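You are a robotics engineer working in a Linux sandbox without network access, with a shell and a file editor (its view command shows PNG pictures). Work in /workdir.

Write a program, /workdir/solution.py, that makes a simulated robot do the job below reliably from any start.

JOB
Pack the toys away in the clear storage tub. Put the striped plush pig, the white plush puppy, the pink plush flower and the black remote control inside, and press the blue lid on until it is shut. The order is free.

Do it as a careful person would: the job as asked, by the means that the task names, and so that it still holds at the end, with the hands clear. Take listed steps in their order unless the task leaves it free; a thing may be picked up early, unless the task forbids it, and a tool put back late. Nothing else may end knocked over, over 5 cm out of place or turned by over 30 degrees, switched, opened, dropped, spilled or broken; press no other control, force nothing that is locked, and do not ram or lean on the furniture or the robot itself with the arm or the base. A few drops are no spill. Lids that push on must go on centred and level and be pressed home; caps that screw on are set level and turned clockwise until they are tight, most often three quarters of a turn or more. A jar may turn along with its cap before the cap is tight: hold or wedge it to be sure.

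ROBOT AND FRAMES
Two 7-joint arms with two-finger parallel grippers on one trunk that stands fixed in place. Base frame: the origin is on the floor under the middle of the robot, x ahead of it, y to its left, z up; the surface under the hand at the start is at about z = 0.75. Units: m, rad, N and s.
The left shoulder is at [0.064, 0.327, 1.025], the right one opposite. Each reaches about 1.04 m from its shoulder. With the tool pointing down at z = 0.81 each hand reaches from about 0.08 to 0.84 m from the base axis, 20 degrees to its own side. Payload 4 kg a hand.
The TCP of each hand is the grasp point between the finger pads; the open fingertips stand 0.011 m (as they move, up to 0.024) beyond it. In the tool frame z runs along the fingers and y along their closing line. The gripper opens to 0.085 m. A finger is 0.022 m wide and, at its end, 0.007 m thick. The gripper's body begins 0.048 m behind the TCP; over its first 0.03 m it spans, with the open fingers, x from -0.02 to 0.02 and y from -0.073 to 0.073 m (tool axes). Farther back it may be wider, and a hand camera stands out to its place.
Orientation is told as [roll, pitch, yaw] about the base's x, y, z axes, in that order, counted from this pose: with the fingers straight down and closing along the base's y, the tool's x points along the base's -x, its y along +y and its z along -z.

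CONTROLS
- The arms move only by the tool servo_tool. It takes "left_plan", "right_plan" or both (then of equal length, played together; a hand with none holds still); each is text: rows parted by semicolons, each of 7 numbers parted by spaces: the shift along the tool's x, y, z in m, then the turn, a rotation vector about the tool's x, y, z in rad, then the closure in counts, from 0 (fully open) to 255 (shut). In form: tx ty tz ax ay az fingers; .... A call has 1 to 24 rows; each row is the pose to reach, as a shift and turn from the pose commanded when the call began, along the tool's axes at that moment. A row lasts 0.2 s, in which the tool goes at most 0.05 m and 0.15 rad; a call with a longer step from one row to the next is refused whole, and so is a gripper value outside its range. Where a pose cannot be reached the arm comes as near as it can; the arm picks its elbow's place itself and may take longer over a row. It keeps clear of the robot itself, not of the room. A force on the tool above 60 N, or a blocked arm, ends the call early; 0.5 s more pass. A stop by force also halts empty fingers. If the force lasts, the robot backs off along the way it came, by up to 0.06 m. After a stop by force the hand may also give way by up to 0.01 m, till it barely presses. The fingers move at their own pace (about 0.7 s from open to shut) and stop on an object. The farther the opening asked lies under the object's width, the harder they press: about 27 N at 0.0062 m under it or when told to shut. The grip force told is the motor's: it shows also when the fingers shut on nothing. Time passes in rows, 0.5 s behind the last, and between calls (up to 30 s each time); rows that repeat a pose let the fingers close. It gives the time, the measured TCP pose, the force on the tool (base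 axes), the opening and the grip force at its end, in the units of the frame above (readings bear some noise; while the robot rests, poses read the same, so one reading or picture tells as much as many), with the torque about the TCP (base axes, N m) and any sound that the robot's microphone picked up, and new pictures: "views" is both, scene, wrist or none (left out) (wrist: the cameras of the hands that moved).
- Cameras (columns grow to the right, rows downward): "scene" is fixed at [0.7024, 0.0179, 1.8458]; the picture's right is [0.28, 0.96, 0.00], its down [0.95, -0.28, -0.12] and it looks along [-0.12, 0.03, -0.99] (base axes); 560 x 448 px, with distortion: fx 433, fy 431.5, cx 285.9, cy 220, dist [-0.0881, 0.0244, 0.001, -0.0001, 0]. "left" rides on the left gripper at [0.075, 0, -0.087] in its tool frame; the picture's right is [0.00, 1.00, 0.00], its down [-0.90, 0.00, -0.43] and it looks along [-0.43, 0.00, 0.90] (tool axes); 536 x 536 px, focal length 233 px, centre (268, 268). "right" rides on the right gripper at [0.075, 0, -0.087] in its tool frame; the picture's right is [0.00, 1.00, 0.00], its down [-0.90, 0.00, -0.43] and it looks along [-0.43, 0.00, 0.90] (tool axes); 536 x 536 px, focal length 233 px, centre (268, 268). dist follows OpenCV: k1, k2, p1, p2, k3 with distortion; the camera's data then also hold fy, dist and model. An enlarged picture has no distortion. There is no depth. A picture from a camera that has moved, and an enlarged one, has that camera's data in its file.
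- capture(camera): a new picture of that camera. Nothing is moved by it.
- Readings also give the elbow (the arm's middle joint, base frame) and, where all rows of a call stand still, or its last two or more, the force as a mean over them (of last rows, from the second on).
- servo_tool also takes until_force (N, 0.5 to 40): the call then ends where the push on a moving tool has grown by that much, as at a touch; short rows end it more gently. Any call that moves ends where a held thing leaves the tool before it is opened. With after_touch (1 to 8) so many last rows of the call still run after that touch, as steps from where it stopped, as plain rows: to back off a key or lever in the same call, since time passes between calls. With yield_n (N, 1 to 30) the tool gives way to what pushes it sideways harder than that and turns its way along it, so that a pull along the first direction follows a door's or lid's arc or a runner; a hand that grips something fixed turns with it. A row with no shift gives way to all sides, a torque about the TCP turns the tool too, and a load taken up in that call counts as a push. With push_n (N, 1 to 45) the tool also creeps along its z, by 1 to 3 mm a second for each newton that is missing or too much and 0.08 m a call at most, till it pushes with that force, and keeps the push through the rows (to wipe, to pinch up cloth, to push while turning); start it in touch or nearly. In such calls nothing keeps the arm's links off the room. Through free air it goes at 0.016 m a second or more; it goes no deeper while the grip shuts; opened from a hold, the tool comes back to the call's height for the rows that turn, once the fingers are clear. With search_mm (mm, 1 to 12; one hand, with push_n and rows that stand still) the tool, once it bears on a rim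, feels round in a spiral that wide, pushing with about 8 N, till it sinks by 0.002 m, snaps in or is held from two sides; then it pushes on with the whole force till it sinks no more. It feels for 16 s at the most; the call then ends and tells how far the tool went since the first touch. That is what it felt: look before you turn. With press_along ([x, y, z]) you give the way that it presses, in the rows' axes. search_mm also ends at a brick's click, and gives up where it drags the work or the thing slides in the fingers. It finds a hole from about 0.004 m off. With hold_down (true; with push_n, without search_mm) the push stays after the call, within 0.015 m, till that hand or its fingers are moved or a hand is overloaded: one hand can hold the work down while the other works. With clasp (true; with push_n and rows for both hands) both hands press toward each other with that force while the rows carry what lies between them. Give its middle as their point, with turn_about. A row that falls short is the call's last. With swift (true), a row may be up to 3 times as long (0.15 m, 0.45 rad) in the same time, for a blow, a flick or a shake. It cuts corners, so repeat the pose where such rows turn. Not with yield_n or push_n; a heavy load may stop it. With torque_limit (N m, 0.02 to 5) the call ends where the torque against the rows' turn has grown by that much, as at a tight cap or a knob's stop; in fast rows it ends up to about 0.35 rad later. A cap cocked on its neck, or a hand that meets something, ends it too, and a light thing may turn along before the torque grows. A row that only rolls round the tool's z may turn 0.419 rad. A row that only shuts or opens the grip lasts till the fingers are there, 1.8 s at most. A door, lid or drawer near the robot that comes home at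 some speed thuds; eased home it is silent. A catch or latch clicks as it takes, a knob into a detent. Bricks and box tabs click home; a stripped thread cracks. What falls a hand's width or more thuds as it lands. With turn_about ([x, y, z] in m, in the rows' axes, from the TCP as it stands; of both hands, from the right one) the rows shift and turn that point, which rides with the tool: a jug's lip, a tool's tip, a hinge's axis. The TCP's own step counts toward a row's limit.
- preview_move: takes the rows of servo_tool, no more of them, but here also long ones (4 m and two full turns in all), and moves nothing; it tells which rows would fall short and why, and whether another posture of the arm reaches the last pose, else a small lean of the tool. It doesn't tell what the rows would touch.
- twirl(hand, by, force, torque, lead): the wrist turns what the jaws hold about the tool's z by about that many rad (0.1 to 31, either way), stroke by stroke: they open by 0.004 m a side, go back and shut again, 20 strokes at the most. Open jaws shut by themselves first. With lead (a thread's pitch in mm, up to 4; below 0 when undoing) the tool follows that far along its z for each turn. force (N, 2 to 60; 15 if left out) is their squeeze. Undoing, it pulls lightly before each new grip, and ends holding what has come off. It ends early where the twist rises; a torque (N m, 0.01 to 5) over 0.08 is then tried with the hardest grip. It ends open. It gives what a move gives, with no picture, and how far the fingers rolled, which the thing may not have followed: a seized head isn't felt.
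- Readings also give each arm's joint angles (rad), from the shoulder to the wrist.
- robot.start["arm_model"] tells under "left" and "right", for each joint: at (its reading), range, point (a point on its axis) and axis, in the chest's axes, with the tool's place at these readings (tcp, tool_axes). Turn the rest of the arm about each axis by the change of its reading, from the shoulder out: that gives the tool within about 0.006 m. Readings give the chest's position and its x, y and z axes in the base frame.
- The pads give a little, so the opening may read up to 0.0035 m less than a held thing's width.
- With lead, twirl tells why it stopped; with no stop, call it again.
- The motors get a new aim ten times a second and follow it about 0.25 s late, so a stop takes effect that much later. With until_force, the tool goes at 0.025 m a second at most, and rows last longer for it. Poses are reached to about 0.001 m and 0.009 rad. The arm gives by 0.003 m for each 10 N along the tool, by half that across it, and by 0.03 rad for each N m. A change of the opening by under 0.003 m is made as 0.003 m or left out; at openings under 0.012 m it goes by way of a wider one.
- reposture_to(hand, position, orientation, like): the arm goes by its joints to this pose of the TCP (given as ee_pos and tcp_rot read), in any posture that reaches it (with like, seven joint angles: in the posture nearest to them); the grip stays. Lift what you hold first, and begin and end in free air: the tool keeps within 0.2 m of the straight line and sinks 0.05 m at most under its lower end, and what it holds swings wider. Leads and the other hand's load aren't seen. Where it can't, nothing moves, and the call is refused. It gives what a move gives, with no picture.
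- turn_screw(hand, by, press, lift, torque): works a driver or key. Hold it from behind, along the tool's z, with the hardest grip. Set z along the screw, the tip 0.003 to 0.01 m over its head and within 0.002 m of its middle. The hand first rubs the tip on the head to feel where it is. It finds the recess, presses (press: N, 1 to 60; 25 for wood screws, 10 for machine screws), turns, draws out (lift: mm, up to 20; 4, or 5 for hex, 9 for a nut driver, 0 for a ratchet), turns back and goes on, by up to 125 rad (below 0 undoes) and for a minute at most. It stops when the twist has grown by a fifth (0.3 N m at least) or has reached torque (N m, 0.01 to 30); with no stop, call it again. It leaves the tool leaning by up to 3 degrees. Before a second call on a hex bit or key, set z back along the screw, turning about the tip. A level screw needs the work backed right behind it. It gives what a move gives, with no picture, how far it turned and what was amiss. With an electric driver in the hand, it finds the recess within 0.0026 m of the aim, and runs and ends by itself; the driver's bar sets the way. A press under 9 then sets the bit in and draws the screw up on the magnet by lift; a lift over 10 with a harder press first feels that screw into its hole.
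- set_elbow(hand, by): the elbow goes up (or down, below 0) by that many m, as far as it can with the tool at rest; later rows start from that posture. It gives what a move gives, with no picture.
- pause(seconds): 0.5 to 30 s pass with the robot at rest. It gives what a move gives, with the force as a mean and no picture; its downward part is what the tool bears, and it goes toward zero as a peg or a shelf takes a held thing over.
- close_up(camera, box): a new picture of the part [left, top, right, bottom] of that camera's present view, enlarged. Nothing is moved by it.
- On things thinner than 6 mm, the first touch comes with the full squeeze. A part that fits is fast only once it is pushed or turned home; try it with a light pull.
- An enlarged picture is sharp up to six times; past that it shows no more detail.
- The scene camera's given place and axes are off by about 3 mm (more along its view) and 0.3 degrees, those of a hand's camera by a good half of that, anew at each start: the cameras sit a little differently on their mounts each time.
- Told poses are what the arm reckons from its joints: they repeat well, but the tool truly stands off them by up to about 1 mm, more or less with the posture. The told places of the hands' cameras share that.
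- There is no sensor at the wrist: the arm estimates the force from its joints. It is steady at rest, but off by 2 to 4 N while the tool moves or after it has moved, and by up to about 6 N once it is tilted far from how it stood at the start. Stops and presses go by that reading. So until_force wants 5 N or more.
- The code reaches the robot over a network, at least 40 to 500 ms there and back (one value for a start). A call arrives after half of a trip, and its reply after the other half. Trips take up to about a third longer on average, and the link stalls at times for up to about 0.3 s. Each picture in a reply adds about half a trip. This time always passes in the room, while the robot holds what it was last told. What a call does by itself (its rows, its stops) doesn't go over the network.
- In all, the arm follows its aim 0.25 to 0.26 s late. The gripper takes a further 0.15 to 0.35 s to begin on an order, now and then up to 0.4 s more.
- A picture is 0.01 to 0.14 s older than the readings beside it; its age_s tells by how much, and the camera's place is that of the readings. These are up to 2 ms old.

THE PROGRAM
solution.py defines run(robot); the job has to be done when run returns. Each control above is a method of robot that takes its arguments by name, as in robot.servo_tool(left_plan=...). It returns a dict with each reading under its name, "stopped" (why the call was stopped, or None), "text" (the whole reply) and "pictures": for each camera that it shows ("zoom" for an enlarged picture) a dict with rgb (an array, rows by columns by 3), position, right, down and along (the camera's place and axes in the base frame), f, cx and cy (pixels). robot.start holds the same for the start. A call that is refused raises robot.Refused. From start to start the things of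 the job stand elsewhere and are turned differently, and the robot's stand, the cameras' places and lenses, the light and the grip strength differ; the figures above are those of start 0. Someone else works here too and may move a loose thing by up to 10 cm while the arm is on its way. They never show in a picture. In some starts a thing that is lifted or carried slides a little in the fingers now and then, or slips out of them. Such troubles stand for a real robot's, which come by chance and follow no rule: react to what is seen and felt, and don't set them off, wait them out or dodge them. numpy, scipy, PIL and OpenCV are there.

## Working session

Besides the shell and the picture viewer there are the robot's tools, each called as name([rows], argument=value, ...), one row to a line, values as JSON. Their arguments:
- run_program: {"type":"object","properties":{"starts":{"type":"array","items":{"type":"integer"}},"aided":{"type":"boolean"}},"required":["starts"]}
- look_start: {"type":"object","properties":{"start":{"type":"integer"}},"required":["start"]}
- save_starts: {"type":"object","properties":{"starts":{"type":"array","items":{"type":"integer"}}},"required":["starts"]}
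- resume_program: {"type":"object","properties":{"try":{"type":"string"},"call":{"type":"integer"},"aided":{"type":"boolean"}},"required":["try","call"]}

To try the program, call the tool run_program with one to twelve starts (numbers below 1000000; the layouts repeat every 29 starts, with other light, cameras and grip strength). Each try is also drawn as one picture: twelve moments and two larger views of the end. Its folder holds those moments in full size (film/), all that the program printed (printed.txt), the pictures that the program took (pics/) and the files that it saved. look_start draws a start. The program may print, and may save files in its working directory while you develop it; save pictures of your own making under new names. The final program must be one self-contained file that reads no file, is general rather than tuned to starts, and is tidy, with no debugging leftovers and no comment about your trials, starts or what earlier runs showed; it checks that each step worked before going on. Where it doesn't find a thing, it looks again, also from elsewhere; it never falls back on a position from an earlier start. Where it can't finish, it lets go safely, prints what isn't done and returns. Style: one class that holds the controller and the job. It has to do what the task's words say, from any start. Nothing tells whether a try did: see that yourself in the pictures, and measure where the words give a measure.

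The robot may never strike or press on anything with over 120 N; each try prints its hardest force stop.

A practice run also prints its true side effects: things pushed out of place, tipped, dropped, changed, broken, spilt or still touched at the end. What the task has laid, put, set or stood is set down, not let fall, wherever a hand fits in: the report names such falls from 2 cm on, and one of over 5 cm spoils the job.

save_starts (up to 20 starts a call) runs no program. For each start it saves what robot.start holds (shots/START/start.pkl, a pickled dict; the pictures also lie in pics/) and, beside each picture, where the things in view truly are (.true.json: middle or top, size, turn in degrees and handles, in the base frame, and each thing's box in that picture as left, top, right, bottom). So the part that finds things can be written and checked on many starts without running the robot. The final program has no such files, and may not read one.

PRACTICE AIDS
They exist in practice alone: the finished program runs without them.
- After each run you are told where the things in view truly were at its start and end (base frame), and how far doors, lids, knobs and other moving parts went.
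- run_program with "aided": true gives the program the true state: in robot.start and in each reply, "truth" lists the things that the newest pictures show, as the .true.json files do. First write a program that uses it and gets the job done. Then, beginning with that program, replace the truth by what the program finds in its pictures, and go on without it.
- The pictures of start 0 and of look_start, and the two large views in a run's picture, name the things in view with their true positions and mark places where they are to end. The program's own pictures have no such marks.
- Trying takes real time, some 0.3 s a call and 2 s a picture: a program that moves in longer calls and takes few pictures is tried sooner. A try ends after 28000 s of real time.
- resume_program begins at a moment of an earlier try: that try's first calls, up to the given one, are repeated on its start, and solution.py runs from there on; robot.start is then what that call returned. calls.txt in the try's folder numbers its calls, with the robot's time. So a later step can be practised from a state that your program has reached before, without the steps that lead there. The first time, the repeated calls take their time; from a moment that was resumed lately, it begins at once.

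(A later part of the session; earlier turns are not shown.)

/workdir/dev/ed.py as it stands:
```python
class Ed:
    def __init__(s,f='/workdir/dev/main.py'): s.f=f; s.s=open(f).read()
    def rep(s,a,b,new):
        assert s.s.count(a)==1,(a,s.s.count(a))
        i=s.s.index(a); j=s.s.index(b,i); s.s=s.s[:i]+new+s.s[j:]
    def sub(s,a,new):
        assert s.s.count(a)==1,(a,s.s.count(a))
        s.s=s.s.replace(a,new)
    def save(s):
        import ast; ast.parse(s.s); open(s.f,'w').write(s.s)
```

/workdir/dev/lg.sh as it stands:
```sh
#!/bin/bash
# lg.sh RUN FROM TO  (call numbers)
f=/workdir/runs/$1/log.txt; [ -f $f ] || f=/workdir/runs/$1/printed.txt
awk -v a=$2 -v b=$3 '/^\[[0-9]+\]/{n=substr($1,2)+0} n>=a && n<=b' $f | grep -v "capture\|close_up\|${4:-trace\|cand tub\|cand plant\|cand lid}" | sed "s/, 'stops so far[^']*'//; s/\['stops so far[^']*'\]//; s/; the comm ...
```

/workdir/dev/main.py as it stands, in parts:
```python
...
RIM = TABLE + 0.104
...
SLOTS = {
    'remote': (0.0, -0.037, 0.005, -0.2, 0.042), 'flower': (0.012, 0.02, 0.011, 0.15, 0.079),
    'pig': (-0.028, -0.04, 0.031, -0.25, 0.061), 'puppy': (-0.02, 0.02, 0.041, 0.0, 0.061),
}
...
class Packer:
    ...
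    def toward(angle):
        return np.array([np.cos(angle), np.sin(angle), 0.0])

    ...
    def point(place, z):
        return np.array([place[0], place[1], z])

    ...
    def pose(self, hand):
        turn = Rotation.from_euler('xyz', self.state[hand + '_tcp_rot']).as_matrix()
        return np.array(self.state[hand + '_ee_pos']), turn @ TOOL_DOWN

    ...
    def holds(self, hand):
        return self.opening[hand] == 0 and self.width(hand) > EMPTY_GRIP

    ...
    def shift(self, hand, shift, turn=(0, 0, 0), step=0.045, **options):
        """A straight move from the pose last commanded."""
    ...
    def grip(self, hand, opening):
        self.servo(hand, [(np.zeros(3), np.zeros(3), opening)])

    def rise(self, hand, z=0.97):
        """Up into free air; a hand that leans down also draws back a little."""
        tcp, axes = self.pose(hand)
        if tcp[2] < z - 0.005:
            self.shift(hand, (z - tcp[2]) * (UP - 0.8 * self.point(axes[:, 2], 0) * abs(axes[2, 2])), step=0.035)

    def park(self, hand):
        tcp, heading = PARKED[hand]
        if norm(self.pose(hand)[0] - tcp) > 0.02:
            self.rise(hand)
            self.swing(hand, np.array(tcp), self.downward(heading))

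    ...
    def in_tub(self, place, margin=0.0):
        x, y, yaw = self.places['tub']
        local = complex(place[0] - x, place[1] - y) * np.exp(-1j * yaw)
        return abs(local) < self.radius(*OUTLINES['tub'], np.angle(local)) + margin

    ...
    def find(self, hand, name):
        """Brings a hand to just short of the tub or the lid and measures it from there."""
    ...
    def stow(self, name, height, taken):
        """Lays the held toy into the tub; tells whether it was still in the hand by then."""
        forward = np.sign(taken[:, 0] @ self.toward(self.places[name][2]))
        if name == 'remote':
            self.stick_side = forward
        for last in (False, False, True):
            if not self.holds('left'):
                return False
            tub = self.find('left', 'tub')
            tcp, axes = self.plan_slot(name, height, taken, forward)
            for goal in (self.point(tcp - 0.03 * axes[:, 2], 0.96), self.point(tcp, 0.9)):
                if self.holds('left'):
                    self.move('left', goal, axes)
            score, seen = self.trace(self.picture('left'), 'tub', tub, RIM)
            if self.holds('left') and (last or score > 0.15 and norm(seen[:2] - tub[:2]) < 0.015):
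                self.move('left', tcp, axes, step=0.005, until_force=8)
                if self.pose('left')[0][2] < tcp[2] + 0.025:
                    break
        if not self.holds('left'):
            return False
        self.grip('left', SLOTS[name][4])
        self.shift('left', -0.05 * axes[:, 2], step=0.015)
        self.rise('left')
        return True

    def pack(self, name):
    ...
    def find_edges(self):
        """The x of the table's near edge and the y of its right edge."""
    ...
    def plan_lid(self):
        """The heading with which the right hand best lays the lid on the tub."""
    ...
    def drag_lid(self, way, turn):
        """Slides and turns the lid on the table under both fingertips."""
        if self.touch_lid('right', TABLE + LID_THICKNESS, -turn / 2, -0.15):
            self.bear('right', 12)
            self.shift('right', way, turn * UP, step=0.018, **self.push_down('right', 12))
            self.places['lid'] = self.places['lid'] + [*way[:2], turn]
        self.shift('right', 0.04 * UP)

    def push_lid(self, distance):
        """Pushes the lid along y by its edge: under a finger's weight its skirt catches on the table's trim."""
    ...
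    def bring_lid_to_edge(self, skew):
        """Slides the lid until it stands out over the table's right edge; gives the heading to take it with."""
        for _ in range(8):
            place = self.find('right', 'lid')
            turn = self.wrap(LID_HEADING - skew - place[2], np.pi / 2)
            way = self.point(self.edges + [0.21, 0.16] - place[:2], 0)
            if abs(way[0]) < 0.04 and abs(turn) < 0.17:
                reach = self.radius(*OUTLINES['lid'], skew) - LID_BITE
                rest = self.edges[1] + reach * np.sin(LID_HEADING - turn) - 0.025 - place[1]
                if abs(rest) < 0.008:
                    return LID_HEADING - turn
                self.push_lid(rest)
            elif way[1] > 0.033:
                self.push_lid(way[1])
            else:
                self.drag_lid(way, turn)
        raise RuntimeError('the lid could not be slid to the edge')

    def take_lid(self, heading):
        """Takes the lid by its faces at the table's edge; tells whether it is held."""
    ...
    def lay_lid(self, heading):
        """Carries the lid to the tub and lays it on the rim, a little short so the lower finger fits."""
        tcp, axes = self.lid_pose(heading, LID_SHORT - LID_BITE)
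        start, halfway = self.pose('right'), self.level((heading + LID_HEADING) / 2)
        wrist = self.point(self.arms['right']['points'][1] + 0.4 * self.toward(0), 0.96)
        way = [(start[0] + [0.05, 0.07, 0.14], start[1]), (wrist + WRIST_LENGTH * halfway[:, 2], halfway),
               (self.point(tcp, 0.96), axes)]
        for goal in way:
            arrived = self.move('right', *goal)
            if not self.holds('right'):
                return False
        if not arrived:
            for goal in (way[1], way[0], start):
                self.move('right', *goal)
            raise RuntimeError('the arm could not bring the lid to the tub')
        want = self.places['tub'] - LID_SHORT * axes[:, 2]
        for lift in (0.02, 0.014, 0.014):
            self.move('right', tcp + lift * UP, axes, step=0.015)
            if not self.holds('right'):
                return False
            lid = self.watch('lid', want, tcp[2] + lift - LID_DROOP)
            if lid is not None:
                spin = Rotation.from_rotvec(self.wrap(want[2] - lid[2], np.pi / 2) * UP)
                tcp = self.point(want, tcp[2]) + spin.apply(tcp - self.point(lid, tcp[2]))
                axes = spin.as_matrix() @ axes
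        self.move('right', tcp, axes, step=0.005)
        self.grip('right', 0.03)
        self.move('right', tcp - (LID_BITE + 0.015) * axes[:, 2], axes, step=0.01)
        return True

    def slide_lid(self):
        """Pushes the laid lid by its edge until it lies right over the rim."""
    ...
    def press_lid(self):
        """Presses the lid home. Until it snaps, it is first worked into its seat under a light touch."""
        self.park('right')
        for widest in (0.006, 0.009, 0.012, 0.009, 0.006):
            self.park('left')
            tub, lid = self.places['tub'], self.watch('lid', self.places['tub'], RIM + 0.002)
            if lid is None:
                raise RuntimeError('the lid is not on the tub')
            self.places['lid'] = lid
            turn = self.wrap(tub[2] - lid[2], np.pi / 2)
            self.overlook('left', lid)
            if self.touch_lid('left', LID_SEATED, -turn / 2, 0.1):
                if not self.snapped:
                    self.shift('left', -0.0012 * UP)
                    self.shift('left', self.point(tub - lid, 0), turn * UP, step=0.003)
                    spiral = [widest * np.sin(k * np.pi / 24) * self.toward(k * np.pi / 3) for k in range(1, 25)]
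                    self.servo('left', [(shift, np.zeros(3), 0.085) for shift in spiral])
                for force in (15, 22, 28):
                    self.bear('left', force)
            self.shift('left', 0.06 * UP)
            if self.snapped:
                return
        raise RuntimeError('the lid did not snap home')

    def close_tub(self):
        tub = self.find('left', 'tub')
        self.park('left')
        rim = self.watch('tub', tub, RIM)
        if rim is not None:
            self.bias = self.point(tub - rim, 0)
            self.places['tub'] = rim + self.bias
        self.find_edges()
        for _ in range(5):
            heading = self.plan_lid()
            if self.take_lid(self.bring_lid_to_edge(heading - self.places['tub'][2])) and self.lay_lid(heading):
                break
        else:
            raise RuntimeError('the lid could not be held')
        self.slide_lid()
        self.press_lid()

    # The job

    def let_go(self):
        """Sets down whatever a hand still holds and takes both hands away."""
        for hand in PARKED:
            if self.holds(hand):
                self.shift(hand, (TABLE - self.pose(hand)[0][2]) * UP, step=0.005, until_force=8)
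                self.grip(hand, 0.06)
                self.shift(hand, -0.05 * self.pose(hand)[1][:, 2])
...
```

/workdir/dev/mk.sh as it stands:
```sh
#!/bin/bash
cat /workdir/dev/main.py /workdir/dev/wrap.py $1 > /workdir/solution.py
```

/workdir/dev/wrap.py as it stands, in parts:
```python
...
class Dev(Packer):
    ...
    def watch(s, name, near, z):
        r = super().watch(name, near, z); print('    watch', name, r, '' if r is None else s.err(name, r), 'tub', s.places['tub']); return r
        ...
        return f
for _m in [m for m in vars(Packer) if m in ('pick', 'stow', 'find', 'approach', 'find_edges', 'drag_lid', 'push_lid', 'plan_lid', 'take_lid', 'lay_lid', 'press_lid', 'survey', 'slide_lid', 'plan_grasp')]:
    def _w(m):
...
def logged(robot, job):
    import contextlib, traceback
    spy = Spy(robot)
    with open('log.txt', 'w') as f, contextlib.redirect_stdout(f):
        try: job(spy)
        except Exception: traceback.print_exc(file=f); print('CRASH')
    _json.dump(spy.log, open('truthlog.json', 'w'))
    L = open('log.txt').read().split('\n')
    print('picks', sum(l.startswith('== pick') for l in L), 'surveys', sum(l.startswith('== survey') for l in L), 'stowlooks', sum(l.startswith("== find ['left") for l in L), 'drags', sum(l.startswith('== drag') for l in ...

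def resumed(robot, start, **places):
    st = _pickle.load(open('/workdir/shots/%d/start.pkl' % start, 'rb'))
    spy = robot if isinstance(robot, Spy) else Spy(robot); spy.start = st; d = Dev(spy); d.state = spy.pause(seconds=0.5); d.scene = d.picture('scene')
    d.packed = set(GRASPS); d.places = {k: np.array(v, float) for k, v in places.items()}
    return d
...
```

```bash
cd /workdir; cat > dev/t20.py <<'EOF'
import re,sys,glob,numpy as np
for f in sorted(sum([glob.glob('runs/%s*/log.txt'%p) for p in sys.argv[1:]],[])):
    last='';stage=''
    for l in open(f):
        if l.startswith('=='): stage=l.strip()[3:30]
        if l.startswith('['): last=l[:75].strip()
        m=re.match(r'\s+~ (\w+) \[(.*?)\] -> \[(.*?)\]',l)
        if m:
            a,b=[np.array(eval(x)) for x in m.groups()[1:]]; n=m.group(1)
            d=np.linalg.norm(a-b)
            if n in('tub','plant') or (a[2]<0.78 and abs(a[2]-b[2])<0.003 and d>0.012 and not (n=='lid' and ('drag' in stage or 'push' in stage))):
                print(f.split('/')[1],n,a,'%.0f mm'%(d*1e3),'|',stage,'|',last)
EOF
python3 dev/t20.py 03 04
```

```text
037_start8 lid [ 0.408 -0.368  0.755] 71 mm |  | [9] 233s servo r [0.4808, -0.3681, 0.7856] w 0.0 F [-6.3, 0.4, 11.9] [-0.1
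037_start8 lid [ 0.482 -0.373  0.755] 58 mm |  | [25] 255s servo r [0.4854, -0.3191, 0.7859] w 0.0 F [1.2, -4.9, 10.8] [-0.4
037_start8 lid [ 0.485 -0.315  0.755] 53 mm |  | [33] 266s servo r [0.4831, -0.3777, 0.7868] w 0.0 F [2.5, 8.0, 10.9] [-0.8
037_start8 lid [ 0.481 -0.368  0.755] 57 mm |  | [41] 276s servo r [0.4835, -0.3194, 0.7872] w 0.0 F [2.1, -5.2, 11.1] [-0.7
037_start8 lid [ 0.481 -0.308  0.755] 56 mm |  | [49] 287s servo r [0.4843, -0.3643, 0.7846] w 0.0 F [-0.3, 4.6, 11.9] [-0.4
037_start8 lid [ 0.484 -0.364  0.755] 57 mm |  | [57] 299s servo r [0.487, -0.3059, 0.7847] w 0.0 F [0.8, -4.3, 13.2] [0.0 0
037_start8 lid [ 0.486 -0.307  0.755] 54 mm |  | [65] 309s servo r [0.4887, -0.3633, 0.7847] w 0.0 F [0.7, 5.3, 22.2] [-0.1
037_start8 lid [ 0.482 -0.364  0.755] 56 mm |  | [73] 320s servo r [0.5254, -0.3229, 0.7861] w 0.0 F [-3.0, -2.8, 12.4] [-0.
037_start8 lid [ 0.523 -0.326  0.755] 52 mm |  | [81] 331s servo r [0.4843, -0.3672, 0.7862] w 0.0 F [4.3, 3.4, 13.1] [-0.4
038_start8 lid [ 0.408 -0.368  0.755] 61 mm |  | [11] 235s servo r [0.4696, -0.3657, 0.7848] w 0.0 F [-3.9, -1.1, 12.7] [-0.
038_start8 lid [ 0.469 -0.365  0.755] 63 mm |  | [20] 246s servo r [0.4711, -0.359, 0.7847] w 0.0 F [0.0, 3.8, 10.3] [-0.1 0
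038_start8 lid [ 0.469 -0.428  0.755] 36 mm |  | [30] 258s servo r [0.4728, -0.3715, 0.7848] w 0.0 F [0.3, -10.3, 12.3] [-0.
038_start8 lid [ 0.471 -0.392  0.755] 68 mm |  | [37] 271s servo r [0.471, -0.3354, 0.7652] w 0.085 F [-0.1, 1.3, 1.5] [-0.3
038_start8 lid [ 0.477 -0.46   0.756] 89 mm |  | [47] 286s servo r [0.4723, -0.3666, 0.7849] w 0.0 F [-0.2, -3.6, 12.9] [-0.
038_start8 lid [ 0.471 -0.371  0.755] 61 mm |  | [56] 298s servo r [0.4722, -0.3639, 0.7847] w 0.0 F [1.3, 4.7, 12.1] [-0.1
038_start8 lid [ 0.474 -0.432  0.755] 63 mm |  | [66] 310s servo r [0.4722, -0.3673, 0.7847] w 0.0 F [1.4, -5.2, 14.4] [-0.1
038_start8 lid [ 0.472 -0.369  0.755] 66 mm |  | [73] 322s servo r [0.4698, -0.31, 0.7649] w 0.085 F [1.0, 2.2, 0.9] [-0.2 0
038_start8 lid [ 0.48  -0.435  0.755] 67 mm |  | [83] 338s servo r [0.4717, -0.3668, 0.7847] w 0.0 F [0.4, -5.9, 11.5] [-0.1
038_start8 lid [ 0.473 -0.368  0.755] 68 mm |  | [92] 349s servo r [0.4727, -0.3757, 0.7849] w 0.0 F [-0.8, 4.2, 7.4] [-0.1
038_start8 lid [ 0.473 -0.436  0.755] 60 mm |  | [102] 361s servo r [0.474, -0.371, 0.7848] w 0.0 F [2.1, -9.4, 11.0] [-0.1
038_start8 lid [ 0.474 -0.376  0.755] 63 mm |  | [111] 372s servo r [0.4759, -0.4448, 0.7847] w 0.0 F [1.3, 4.2, 11.4] [-0.3
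038_start8 lid [ 0.476 -0.439  0.755] 13 mm |  | [121] 384s servo r [0.4725, -0.3701, 0.7847] w 0.0 F [0.0, -8.4, 12.8] [-0.
039_start8 lid [ 0.408 -0.368  0.755] 90 mm |  | [8] 232s servo r [0.49, -0.332, 0.7726] w 0.0854 F [-4.7, -3.0, 12.1] [-0.0
039_start8 lid [ 0.49  -0.332  0.755] 230 mm |  | [16] 244s servo r [0.7209, -0.3305, 0.7713] w 0.0854 F [-5.2, 0.4, 11.1] [-
039_start8 lid [ 0.72  -0.33   0.755] 294 mm |  | [24] 257s servo r [0.4265, -0.3389, 0.7721] w 0.0854 F [6.4, 0.7, 12.5] [-0
039_start8 lid [ 0.417 -0.339  0.755] 343 mm |  | [32] 272s servo r [0.7591, -0.3314, 0.779] w 0.0659 F [-5.0, -0.2, 11.4] [0
039_start8 lid [ 0.76  -0.332  0.755] 283 mm |  | [40] 285s servo r [0.4741, -0.3394, 0.7798] w 0.0636 F [7.4, -0.2, 12.1] [-
039_start8 lid [ 0.469 -0.337  0.755] 332 mm |  | [56] 311s servo r [0.7982, -0.3296, 0.784] w 0.0464 F [-1.4, -1.0, 10.4] [-
039_start8 lid [ 0.801 -0.327  0.755] 294 mm |  | [64] 325s servo r [0.5029, -0.3389, 0.7833] w 0.0507 F [5.6, 0.4, 12.3] [0.
040_start5 pig [ 0.4   -0.104  0.776] 13 mm | pick ['pig', True] | [44] 96s servo l [0.4124, -0.1023, 0.779] w 0.0123 F [0.6, 1.9, 2.2]
040_start7 remote [0.619 0.331 0.764] 14 mm | find ['left', 'tub'] | [70] 159s servo l [0.5637, 0.382, 0.8203] w 0.0608 F [-0.2, -0.1, -0.2]
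040_start7 tub [0.589 0.372 0.802] 7 mm | lay_lid [np.float64(0.53699 | [126] 286s servo r [0.4644, 0.2906, 0.8578] w 0.0108 F [5.4, 1.3, 4.4] [0.7
041_start15 tub [0.528 0.325 0.802] 5 mm | find ['left', 'tub'] | [18] 47s servo l [0.5217, 0.2882, 0.7845] w 0.0424 F [0.3, -0.5, 2.1]
041_start16 remote [0.505 0.324 0.761] 23 mm | pick ['remote', True] | [7] 27s servo l [0.491, 0.3237, 0.8251] w 0.0652 F [-0.2, -0.5, 1.7]
041_start16 remote [0.514 0.303 0.762] 46 mm | pick ['remote', True] | [8] capture {'camera': 'left'}
041_start16 remote [0.533 0.261 0.761] 17 mm | approach ['remote'] | [9] 29s servo l [0.4912, 0.3238, 0.8256] w 0.0853 F [-0.1, -0.5, 1.6]
041_start16 tub [0.702 0.309 0.802] 4 mm | press_lid [] | [181] 419s servo l [0.7055, 0.3137, 0.8884] w 0.0853 F [0.3, 0.9, -0.1]
041_start29 tub [0.82  0.31  0.802] 4 mm | press_lid [] | [170] 333s servo l [0.8186, 0.3113, 0.8732] w 0.0863 F [-5.2, -2.1, 27.4]
041_start5 tub [0.539 0.351 0.802] 7 mm | approach ['pig'] | [38] 85s servo l [0.5188, 0.3355, 0.97] w 0.0852 F [-0.5, 2.5, -1.2]
041_start5 flower [0.534 0.369 0.771] 12 mm | find ['left', 'tub'] | [52] 119s servo l [0.5318, 0.3082, 0.8087] w 0.0612 F [1.1, 0.7, -0.3]
044_start16 tub [0.701 0.311 0.802] 8 mm |  | [26] 378s servo r [0.5675, 0.289, 0.8703] w 0.0108 F [1.2, -1.0, -0.2] [0.9
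044_start16 tub [0.698 0.31  0.809] 8 mm |  | [28] 381s servo r [0.5663, 0.2891, 0.8552] w 0.0108 F [0.0, -1.6, 4.2] [0.9
045_start16 tub [0.701 0.311 0.802] 5 mm |  | [14] 341s servo l [0.6945, 0.3097, 0.8936] w 0.0853 F [-0.2, -0.6, 0.4]  ['
```

```bash
cd /workdir; dev/lg.sh 041_start5 30 39 'cand\|trace' 170; echo; dev/lg.sh 040_start7 121 132 'cand\|trace' 170
```

```text
[31] 72s servo l [0.537, 0.3667, 0.9593] w 0.0123 F [0.2, 1.7, -1.0]  
    ~ flower [0.365, 0.348, 0.987] -> [0.52, 0.36, 0.96] yaw None tilt None top 0.988
[32] 73s servo l [0.5407, 0.3737, 0.9011] w 0.0123 F [0.4, 0.1, -0.8]  
    ~ flower [0.52, 0.36, 0.96] -> [0.524, 0.367, 0.901] yaw None tilt None top 0.929
    lowtrc tub 0.73 [0.5413 0.3509 0.5502] err mm [ 2.3 -0.1] 0.5 deg
[34] 78s servo l [0.5407, 0.3734, 0.7885] w 0.0123 F [-0.8, 0.2, 0.1]  
    ~ flower [0.524, 0.367, 0.901] -> [0.524, 0.367, 0.789] yaw None tilt None top 0.817
[35] 80s servo l [0.5405, 0.3735, 0.7886] w 0.0783 F [0.1, 0.2, -1.0]  
    ~ remote [0.558, 0.314, 0.764] -> [0.56, 0.309, 0.764] yaw 27.0 tilt 0 top None
    ~ flower [0.524, 0.367, 0.789] -> [0.526, 0.368, 0.774] yaw None tilt None top 0.793
[36] 81s servo l [0.5339, 0.3603, 0.8364] w 0.0783 F [0.2, 1.7, -2.9]  
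    ~ flower [0.526, 0.368, 0.774] -> [0.523, 0.358, 0.813] yaw None tilt None top 0.849
[37] 83s servo l [0.5198, 0.3352, 0.9691] w 0.0783 F [-1.2, 2.5, -0.6]  
    ~ flower [0.523, 0.358, 0.813] -> [0.51, 0.333, 0.944] yaw None tilt None top 0.981
== approach ['pig']
[38] 85s servo l [0.5188, 0.3355, 0.97] w 0.0852 F [-0.5, 2.5, -1.2]  
    ~ tub [0.539, 0.351, 0.802] -> [0.536, 0.357, 0.802] yaw -151.0 tilt 0 top None
    ~ flower [0.51, 0.333, 0.944] -> [0.534, 0.369, 0.771] yaw None tilt None top 0.789
    plan [ 0.405  -0.113   0.7664] head -1.75 lean 0.25 roll 0.00 gap 0.148
[39] 92s repos l [0.4106, -0.0788, 0.936] w 0.0852 F [2.0, 2.1, -0.9] [0.6 0.6 -0.2 1.5 -0.1 0.9 1.1] e1.38 

[121] 280s servo r [0.4709, 0.3004, 0.9594] w 0.0104 F [2.5, 0.1, 0.6] [0.7 1.4 -1.1 1.7 -0.2 -1.7 2.6] e1.11 
    ~ lid [0.624, -0.172, 0.942] -> [0.565, 0.365, 0.931] yaw -151.0 tilt 15 top None
[122] 283s servo r [0.4682, 0.3003, 0.8691] w 0.0108 F [5.3, -1.0, 2.6] [0.7 1.5 -1.0 1.6 -0.1 -1.7 2.5] e1.04 
    ~ lid [0.565, 0.365, 0.931] -> [0.567, 0.366, 0.864] yaw -151.0 tilt 3 top None
    watch lid [0.5695 0.364  0.4903] err mm [ 2.5 -2. ] -0.9 deg z 0.864 tilt 3 tub [0.5917 0.3739 0.5017]
[124] 284s servo r [0.4651, 0.2949, 0.8587] w 0.0108 F [5.6, 0.8, 2.9] [0.7 1.6 -0.9 1.6 -0.1 -1.7 2.5] e1.03 
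    ~ lid [0.567, 0.366, 0.864] -> [0.563, 0.363, 0.859] yaw -150.0 tilt 0 top None
    watch lid [0.5653 0.3653 0.5274] err mm [2.3 2.3] 0.2 deg z 0.859 tilt 0 tub [0.5917 0.3739 0.5017]
[126] 286s servo r [0.4644, 0.2906, 0.8578] w 0.0108 F [5.4, 1.3, 4.4] [0.7 1.6 -1.0 1.6 -0.1 -1.8 2.5] e1.03 
    ~ remote [0.629, 0.321, 0.764] -> [0.629, 0.315, 0.764] yaw -145.0 tilt 0 top None
    ~ pig [0.588, 0.33, 0.796] -> [0.587, 0.324, 0.796] yaw None tilt None top 0.826
    ~ tub [0.589, 0.372, 0.802] -> [0.59, 0.365, 0.802] yaw 28.0 tilt 0 top None
    ~ puppy [0.594, 0.393, 0.802] -> [0.595, 0.387, 0.801] yaw None tilt None top 0.824
    ~ flower [0.569, 0.393, 0.771] -> [0.57, 0.387, 0.77] yaw None tilt None top 0.788
    ~ lid [0.563, 0.363, 0.859] -> [0.563, 0.357, 0.859] yaw -151.0 tilt 1 top None
    watch lid [0.5657 0.3594 0.5176] err mm [2.7 2.4] 0.7 deg z 0.859 tilt 1 tub [0.5917 0.3739 0.5017]
[128] 287s servo r [0.4642, 0.2913, 0.8556] w 0.0116 F [4.6, 1.5, 6.8] [0.8 1.6 -1.0 1.6 -0.1 -1.8 2.5] e1.03 
[129] 289s servo r [0.4642, 0.2914, 0.8565] w 0.03 F [5.4, -0.2, 1.2] [0.8 1.6 -1.0 1.6 -0.1 -1.8 2.5] e1.03 
[130] 291s servo r [0.4284, 0.2699, 0.8525] w 0.03 F [4.2, -0.2, 0.4] [0.8 1.6 -1.0 1.7 -0.2 -1.9 2.5] e1.02 
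   -> True
== slide_lid []
[131] 292s servo r [0.4284, 0.2699, 0.8524] w 0.0 F [4.1, -1.7, 1.8] [0.8 1.6 -1.0 1.7 -0.2 -1.9 2.5] e1.03 
[132] 296s servo r [0.463, 0.3038, 0.8536] w 0.0 F [4.6, 0.5, -0.6] [0.8 1.6 -1.0 1.5 -0.2 -1.8 2.5] e1.03 
    ~ lid [0.563, 0.357, 0.859] -> [0.59, 0.365, 0.854] yaw -156.0 tilt 0 top None
```

```bash
cd /workdir; dev/lg.sh 040_start7 113 121 'cand\|trace' 150; for r in runs/04[01]*; do echo -n "$(basename $r): "; awk '/== take_lid/{f=1} /== slide_lid/{f=0} f' $r/log.txt | grep "~ lid" | sed 's/.*tilt \([0-9]*\).*/\1/' | tr '\n' ' '; echo; done; for r in runs/04[01]*; do echo -n "$(basename $r): "; grep -A3 "servo l.* w 0.07[6-9]" $r/log.txt | grep "~ flower" | sed 's/.*-> \[[^,]*, [^,]*, \([0-9.]*\)\].*/\1/' | tr '\n' ' '; echo; done
```

```text
[113] 265s repos r [0.3135, -0.5376, 0.9455] w 0.0851 F [5.6, 0.7, 1.9] [-1.3 1.0 0.0 1.7 2.4 -1.9 1.3] e1.24 
[114] 267s servo r [0.3138, -0.5373, 0.7554] w 0.0405 F [5.9, -1.7, 2.0] [-1.4 1.5 -0.0 1.4 2.4 -1.7 1.4] e1.06 
    watch lid [ 0.3953 -0.3944  1.0152] err mm [7.3 6.6] 0.2 deg z 0.755 tilt 0 tub [0.5917 0.3739 0.5017]
[116] 270s servo r [0.3357, -0.4978, 0.7552] w 0.0405 F [5.8, -0.2, 2.8] [-1.3 1.5 -0.0 1.6 2.4 -1.6 1.5] e1.07 
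[117] 272s servo r [0.3356, -0.4976, 0.7557] w 0.0104 F [5.1, -0.2, 4.2] [-1.3 1.5 -0.0 1.6 2.4 -1.6 1.5] e1.07 
[118] 273s servo r [0.3359, -0.4972, 0.7858] w 0.0104 F [3.8, 0.0, -0.8] [-1.3 1.4 -0.0 1.6 2.4 -1.6 1.5] e1.10 
    ~ lid [0.388, -0.4, 0.755] -> [0.388, -0.401, 0.771] yaw -122.0 tilt 8 top None
   -> True
== lay_lid [np.float64(0.5369904887128875)]
[119] 274s servo r [0.367, -0.3978, 0.9057] w 0.0104 F [4.4, -0.2, 1.5] [-1.3 1.1 -0.1 2.1 2.2 -1.5 1.5] e1.22 
    ~ lid [0.388, -0.401, 0.771] -> [0.418, -0.302, 0.885] yaw -122.0 tilt 11 top None
[120] 276s servo r [0.5497, -0.2505, 0.9609] w 0.0104 F [6.4, -0.6, 1.1] [-0.8 1.0 -0.5 2.3 1.3 -1.2 1.8] e1.24 
    ~ lid [0.418, -0.302, 0.885] -> [0.624, -0.172, 0.942] yaw -138.0 tilt 10 top None
[121] 280s servo r [0.4709, 0.3004, 0.9594] w 0.0104 F [2.5, 0.1, 0.6] [0.7 1.4 -1.1 1.7 -0.2 -1.7 2.6] e1.11 
    ~ lid [0.624, -0.172, 0.942] -> [0.565, 0.365, 0.931] yaw -151.0 tilt 15 top None
040_start10: 2 2 1 2 2 0 
040_start11: 2 2 1 2 2 0 2 
040_start12: 2 4 4 4 3 0 1 
040_start13: 3 3 2 3 2 0 
040_start3: 2 2 2 2 2 0 1 
040_start5: 
040_start7: 8 11 10 15 3 0 1 
040_start8: 2 2 2 2 2 0 
041_start14: 2 2 2 9 3 0 
041_start15: 2 2 2 2 2 0 
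041_start16: 3 3 3 2 3 0 
041_start17: 2 14 14 14 3 0 
041_start18: 3 3 2 2 2 0 2 
041_start19: 3 3 2 8 3 0 2 
041_start29: 2 2 2 3 2 0 
041_start5: 3 3 2 2 2 1 17 11 30 
040_start10: 0.775 0.771 
040_start11: 0.771 
040_start12: 0.773 
040_start13: 0.771 
040_start3: 0.771 
040_start5: 0.773 
040_start7: 0.771 
040_start8: 0.771 
041_start14: 0.771 
041_start15: 0.779 0.771 
041_start16: 0.771 
041_start17: 0.771 
041_start18: 0.771 
041_start19: 0.771 
041_start29: 0.771 
041_start5: 0.774 0.813 0.944 
```

```bash
cd /workdir; cat > dev/r1.py <<'EOF'
def job(spy):
    d=resumed(spy,5,tub=[0.5413,0.3509,0.5502])
    spy.capture(camera='left'); d.grip('left',0.079); spy.capture(camera='left')
    tcp,axes=d.pose('left')
    d.shift('left', -0.05 * axes[:, 2], step=0.015); spy.capture(camera='left'); print(spy.T['_flower'])
    d.rise('left'); spy.capture(camera='left'); spy.capture(camera='right')
def run(robot):
    logged(robot,job); print(''.join(l[:350].rstrip()+'\n' for l in open('log.txt') if not any(k in l for k in ('capture','close_up','cand','trace',' r ['))))
EOF
dev/mk.sh /workdir/dev/r1.py; cat dev/mont.py | head -20
```

```text
import sys; sys.path.insert(0,'/workdir/dev')
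from common import *
out=sys.argv[1]; cols=int(sys.argv[2]); size=int(sys.argv[3]); fs=sys.argv[4:]
ims=[]
for f in fs:
    i=cv2.imread(f)[...,::-1]; k=size/max(i.shape[:2]); ims.append(cv2.resize(i,None,fx=k,fy=k,interpolation=cv2.INTER_AREA if k<1 else cv2.INTER_CUBIC))
montage(ims,cols,out,[f.split('/')[-1][:-4] for f in fs])
```

resume_program(try="041_start5", call=34, aided=true)

```text
start 5: the program ran to its end; ended at 84 s after 10 calls; force stops 0; side effects: plush flower is still touched; picture: runs/047_start5/film.png
truly, at the start (base frame, m): remote control middle [0.269, 0.191, 0.761], turned -3.0 degrees; storage tub top [0.539, 0.351, 0.753], turned -150.0 degrees; striped plush pig middle [0.4, -0.104, 0.776]; storage tub middle [0.539, 0.351, 0.802], turned -150.0 degrees; plush puppy middle [0.74, 0.081, 0.768]; plush flower middle [0.592, -0.049, 0.768]; drive stick middle [0.313, 0.193, 0.787], turned to -0.0 degrees (shut 0.0, open 25.0); light button middle [0.232, 0.174, 0.764], slid to -0.0 (shut 0.0, open 0.003); artificial plant middle [0.583, 0.084, 0.781], turned -129.0 degrees
truly, at the end (base frame, m): remote control middle [0.56, 0.309, 0.764], turned 27.0 degrees; storage tub top [0.539, 0.351, 0.753], turned -149.0 degrees; striped plush pig middle [0.4, -0.104, 0.776]; storage tub middle [0.539, 0.351, 0.802], turned -149.0 degrees; plush puppy middle [0.74, 0.081, 0.768]; plush flower middle [0.51, 0.334, 0.945]; drive stick middle [0.598, 0.332, 0.79], turned to 0.1 degrees (shut 0.0, open 25.0); artificial plant middle [0.583, 0.084, 0.781], turned -129.0 degrees; front wheels middle [0.85, 0.496, 0.781], turned to 6.0 degrees (shut 0.0, open 360.0); battery cover middle [0.85, 0.544, 0.794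], turned -90.0 degrees; radio car middle [0.85, 0.548, 0.773], turned -90.0 degrees
truly, parts that move: drive stick turns from 0 (shut) to 25 (open) degrees: -0 at the start, -0.3 to 0.2 on the way, 0.1 at the end; light button slides from 0 (shut) to 3 (open) mm: -0 at the start, -0 to -0 on the way, -0 at the end; front wheels turns from 0 (shut) to 360 (open) degrees: 6 at the start, 6 to 6 on the way, 6 at the end; rear wheels turns from 0 (shut) to 360 (open) degrees: 0 at the start, 0 to 0 on the way, 0 at the end; clear pencil case lid turns from 0 (shut) to 115 (open) degrees: -0 at the start, -0 to -0 on the way, -0 at the end; blue pencil case lid turns from 0 (shut) to 115 (open) degrees: -0 at the start, -0 to -0 on the way, -0 at the end
picks 0 surveys 0 stowlooks 0 drags 0 pushes 0 takes 0 stick 0 refused 0 lost 0 short 0 | 
[1] pause {'seconds': 0.5}
[4] 81s servo l [0.5408, 0.3734, 0.7887] w 0.0783 F [-1.3, 1.0, -1.9]
    ~ remote [0.558, 0.314, 0.764] -> [0.56, 0.309, 0.764] yaw 27.0 tilt 0 top None
    ~ flower [0.524, 0.367, 0.789] -> [0.526, 0.367, 0.774] yaw None tilt None top 0.795
[6] 82s servo l [0.5337, 0.361, 0.8374] w 0.0783 F [0.0, 1.0, -2.1]
    ~ flower [0.526, 0.367, 0.774] -> [0.524, 0.358, 0.814] yaw None tilt None top 0.853
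{'name': 'plush flower', 'centre': [0.524, 0.358, 0.813], 'corners': [[0.568, 0.336, 0.829], [0.557, 0.391, 0.842], [0.481, 0.393, 0.809], [0.495, 0.335, 0.792]], 'top_z': 0.853}
[8] 84s servo l [0.5181, 0.3359, 0.969] w 0.0783 F [-1.4, 1.8, -1.8]
    ~ flower [0.524, 0.358, 0.814] -> [0.509, 0.334, 0.944] yaw None tilt None top 0.984
```

```bash
cd /workdir; ls runs/047_start5/pics/*.png | tail -6; python3 dev/mont.py v/a.png 4 400 $(ls runs/047_start5/pics/*left.png | tail -4)
```

```text
runs/047_start5/pics/048_scene.png
runs/047_start5/pics/049_left.png
runs/047_start5/pics/051_left.png
runs/047_start5/pics/053_left.png
runs/047_start5/pics/055_left.png
runs/047_start5/pics/056_right.png
```

View /workdir/v/a.png

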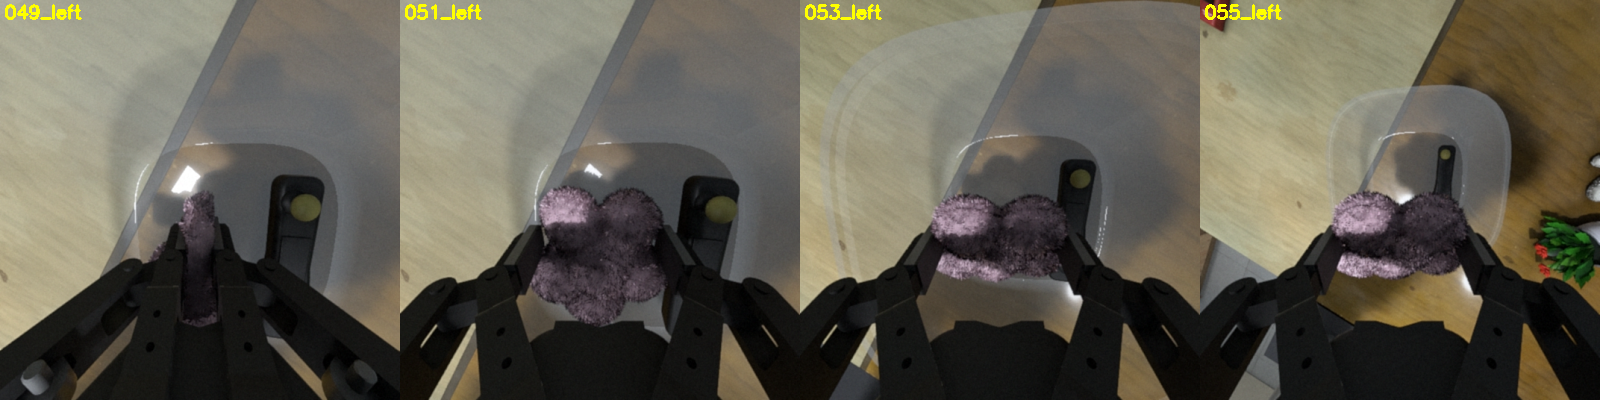

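```bash
cd /workdir; cat > dev/t21.py <<'EOF'
import re,sys,glob,numpy as np
# per stow: height of toy before opening, and what it does afterwards
for f in sorted(sum([glob.glob('runs/%s*/log.txt'%p) for p in sys.argv[1:]],[])):
    L=open(f).read().split('\n'); out=[]
    for i,l in enumerate(L):
        m=re.match(r"== stow \['(\w+)'",l)
        if not m: continue
        n=m.group(1); z=None; seq=None; calls=0
        for l2 in L[i+1:]:
            if l2.startswith(('== pick','== stow','== find_edges')): break
            w=re.match(r'\[\d+\] \d+s servo l .* w ([\d.]+)',l2)
            if w and seq is None and float(w.group(1))>0.038: seq=[z]
            if w and seq is not None:
                calls+=1
                if calls>4: break
            t=re.match(r'\s+~ %s \[.*?\] -> \[(.*?)\]'%n,l2)
            if t:
                z=round(1e3*(eval(t.group(1))[2]-0.75))
                if seq is not None: seq.append('%d:%d'%(calls,z))
        out.append(n[:3]+' '+' '.join(map(str,seq or ['-'])))
    print(f.split('/')[1],' | '.join(out))
EOF
python3 dev/t21.py 040 041
```

```text
040_start10 rem 17 | flo 37 1:25 2:21 | pig 55 1:52 2:52 | pup 67 1:61
040_start11 rem 17 | flo 37 1:21 | pig 56 1:52 2:52 | pup 66 1:60
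040_start12 rem 17 | flo 37 1:23 | pig 55 1:53 | pup 58 1:51 2:49
040_start13 rem 18 1:14 | flo 39 1:21 | pig 57 1:59 2:51 | pup 58 1:51 2:50
040_start3 rem 17 | flo 38 1:21 | pig 55 1:52 2:52 | pup 64 1:61
040_start5 rem 19 1:14 | flo 36 1:23 | pig 57 1:52 | pup 59 1:52 2:48
040_start7 rem 14 | flo 32 1:21 | pig 59 1:60 2:55 | pup 61 1:52
040_start8 rem 18 1:14 | flo 39 1:21 | pig 55 2:52 | pup 58 1:53 2:51
041_start14 rem 11 | rem 17 | flo 37 1:21 | pig 55 1:52 2:48 | pup 67 1:60
041_start15 rem 17 | flo 43 1:29 2:21 | pig 56 1:53 | pup 63 1:59
041_start16 rem 18 1:14 | flo 38 1:21 | pig 55 2:52 | pup 58 1:52 3:50
041_start17 rem 11 | rem 17 | flo 37 1:21 | pig 54 1:52 2:52 | pup 63 1:59
041_start18 rem 17 | flo 38 1:21 | pig 55 1:52 2:52 | pup 65 1:61
041_start19 rem 17 | flo 38 1:21 | pig 55 1:52 2:50 | pup 69 1:61
041_start29 rem 18 1:14 | flo 38 1:21 | pig 56 1:52 2:52 | pup 58 1:52 2:51
041_start5 rem 20 1:14 | flo 39 1:24 2:63 3:194 4:21 | pig 56 1:52 2:49 | pup 61 1:52
```

```bash
cd /workdir; cat > dev/e1.py <<'EOF'
import sys; sys.path.insert(0,'/workdir/dev')
from ed import Ed
e=Ed()
e.sub("0.15, 0.079),","0.15, 0.085),")
e.sub("""        self.grip('left', SLOTS[name][4])
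        self.shift('left', -0.05 * axes[:, 2], step=0.015)
        self.rise('left')
        return True
""","""        self.release(SLOTS[name][4])
        return True

    def release(self, opening):
        \"\"\"Lets a toy go and draws back; one that comes along between the fingers is laid down again.\"\"\"
        back = -0.07 * self.pose('left')[1][:, 2]
        for _ in range(4):
            self.grip('left', opening)
            self.shift('left', back, step=0.015)
            self.grip('left', 0)
            if not self.holds('left'):
                return self.rise('left')
            self.shift('left', -back, step=0.005, until_force=8)
            opening = min(opening + 0.012, 0.085)
        raise RuntimeError('a toy clings to the fingers')
""")
e.sub("""        for lift in (0.02, 0.014, 0.014):""","""        for lift in (0.04, 0.014, 0.014):""")
e.sub("self.toward(0), 0.96)","self.toward(0), 0.99)")
e.sub("way = [(start[0] + [0.05, 0.07, 0.14], start[1])","way = [(start[0] + [0.05, 0.07, 0.17], start[1])")
e.sub("(self.point(tcp, 0.96), axes)]","(self.point(tcp, 0.99), axes)]")
e.sub("""            elif way[1] > 0.033:
                self.push_lid(way[1])
""","""            elif way[1] > 0.033:
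                self.push_lid(way[1])
            elif way[1] < -0.25 and way[0] < 0:
                # From the middle of the table it first comes toward the robot, round the plant.
                self.drag_lid((way[0] - 0.05) * self.toward(0), 0)
""")
e.sub("""        self.park('right')
        for widest in""","""        self.park('right')
        for widest in""")
e.sub("""            if lid is None:
                raise RuntimeError('the lid is not on the tub')
""","""            if lid is None or not self.in_tub(lid, -0.03):
                return False
""")
e.sub("""            if self.snapped:
                return
        raise""","""            if self.snapped:
                return True
        raise""")
e.sub('''"""Presses the lid home. Until it snaps, it is first worked into its seat under a light touch."""''',
'''"""Works the lid into its seat under a light touch and presses it home; False if it isn't on the tub."""''')
e.rep("    def close_tub(self):","    # The job",'''    def close_tub(self):
        tub = self.find('left', 'tub')
        self.park('left')
        rim = self.watch('tub', tub, RIM)
        self.bias = np.zeros(3) if rim is None else self.point(tub - rim, 0)
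        self.find_edges()
        for _ in range(5):
            if self.take_lid(self.bring_lid_to_edge(self.plan_lid() - self.places['tub'][2])):
                rim = self.watch('tub', self.places['tub'], RIM)
                self.places['tub'] = self.places['tub'] if rim is None else rim
                if self.lay_lid(self.plan_lid()):
                    self.slide_lid()
                if self.press_lid():
                    return
        raise RuntimeError('the lid could not be laid on the tub')

''')
e.save()
EOF
python3 dev/e1.py; sed -i "s/'pick', 'stow', 'find',/'pick', 'stow', 'release', 'find',/" dev/wrap.py; sed -i "s/'takes', sum/'regrips', sum(l.startswith('[') and 'servo l' in l and L[max(i-1,0)]=='' for i,l in enumerate(L)) and 0, 'presses', sum('bear 22' in l for l in L), 'takes', sum/" dev/wrap.py; sed -i "s/'regrips', sum(l.startswith('\[') and 'servo l' in l and L\[max(i-1,0)\]=='' for i,l in enumerate(L)) and 0, //" dev/wrap.py; grep -n "presses" dev/wrap.py | cut -c1-100; dev/mk.sh
```

```text
80:    print('picks', sum(l.startswith('== pick') for l in L), 'surveys', sum(l.startswith('== surve
```

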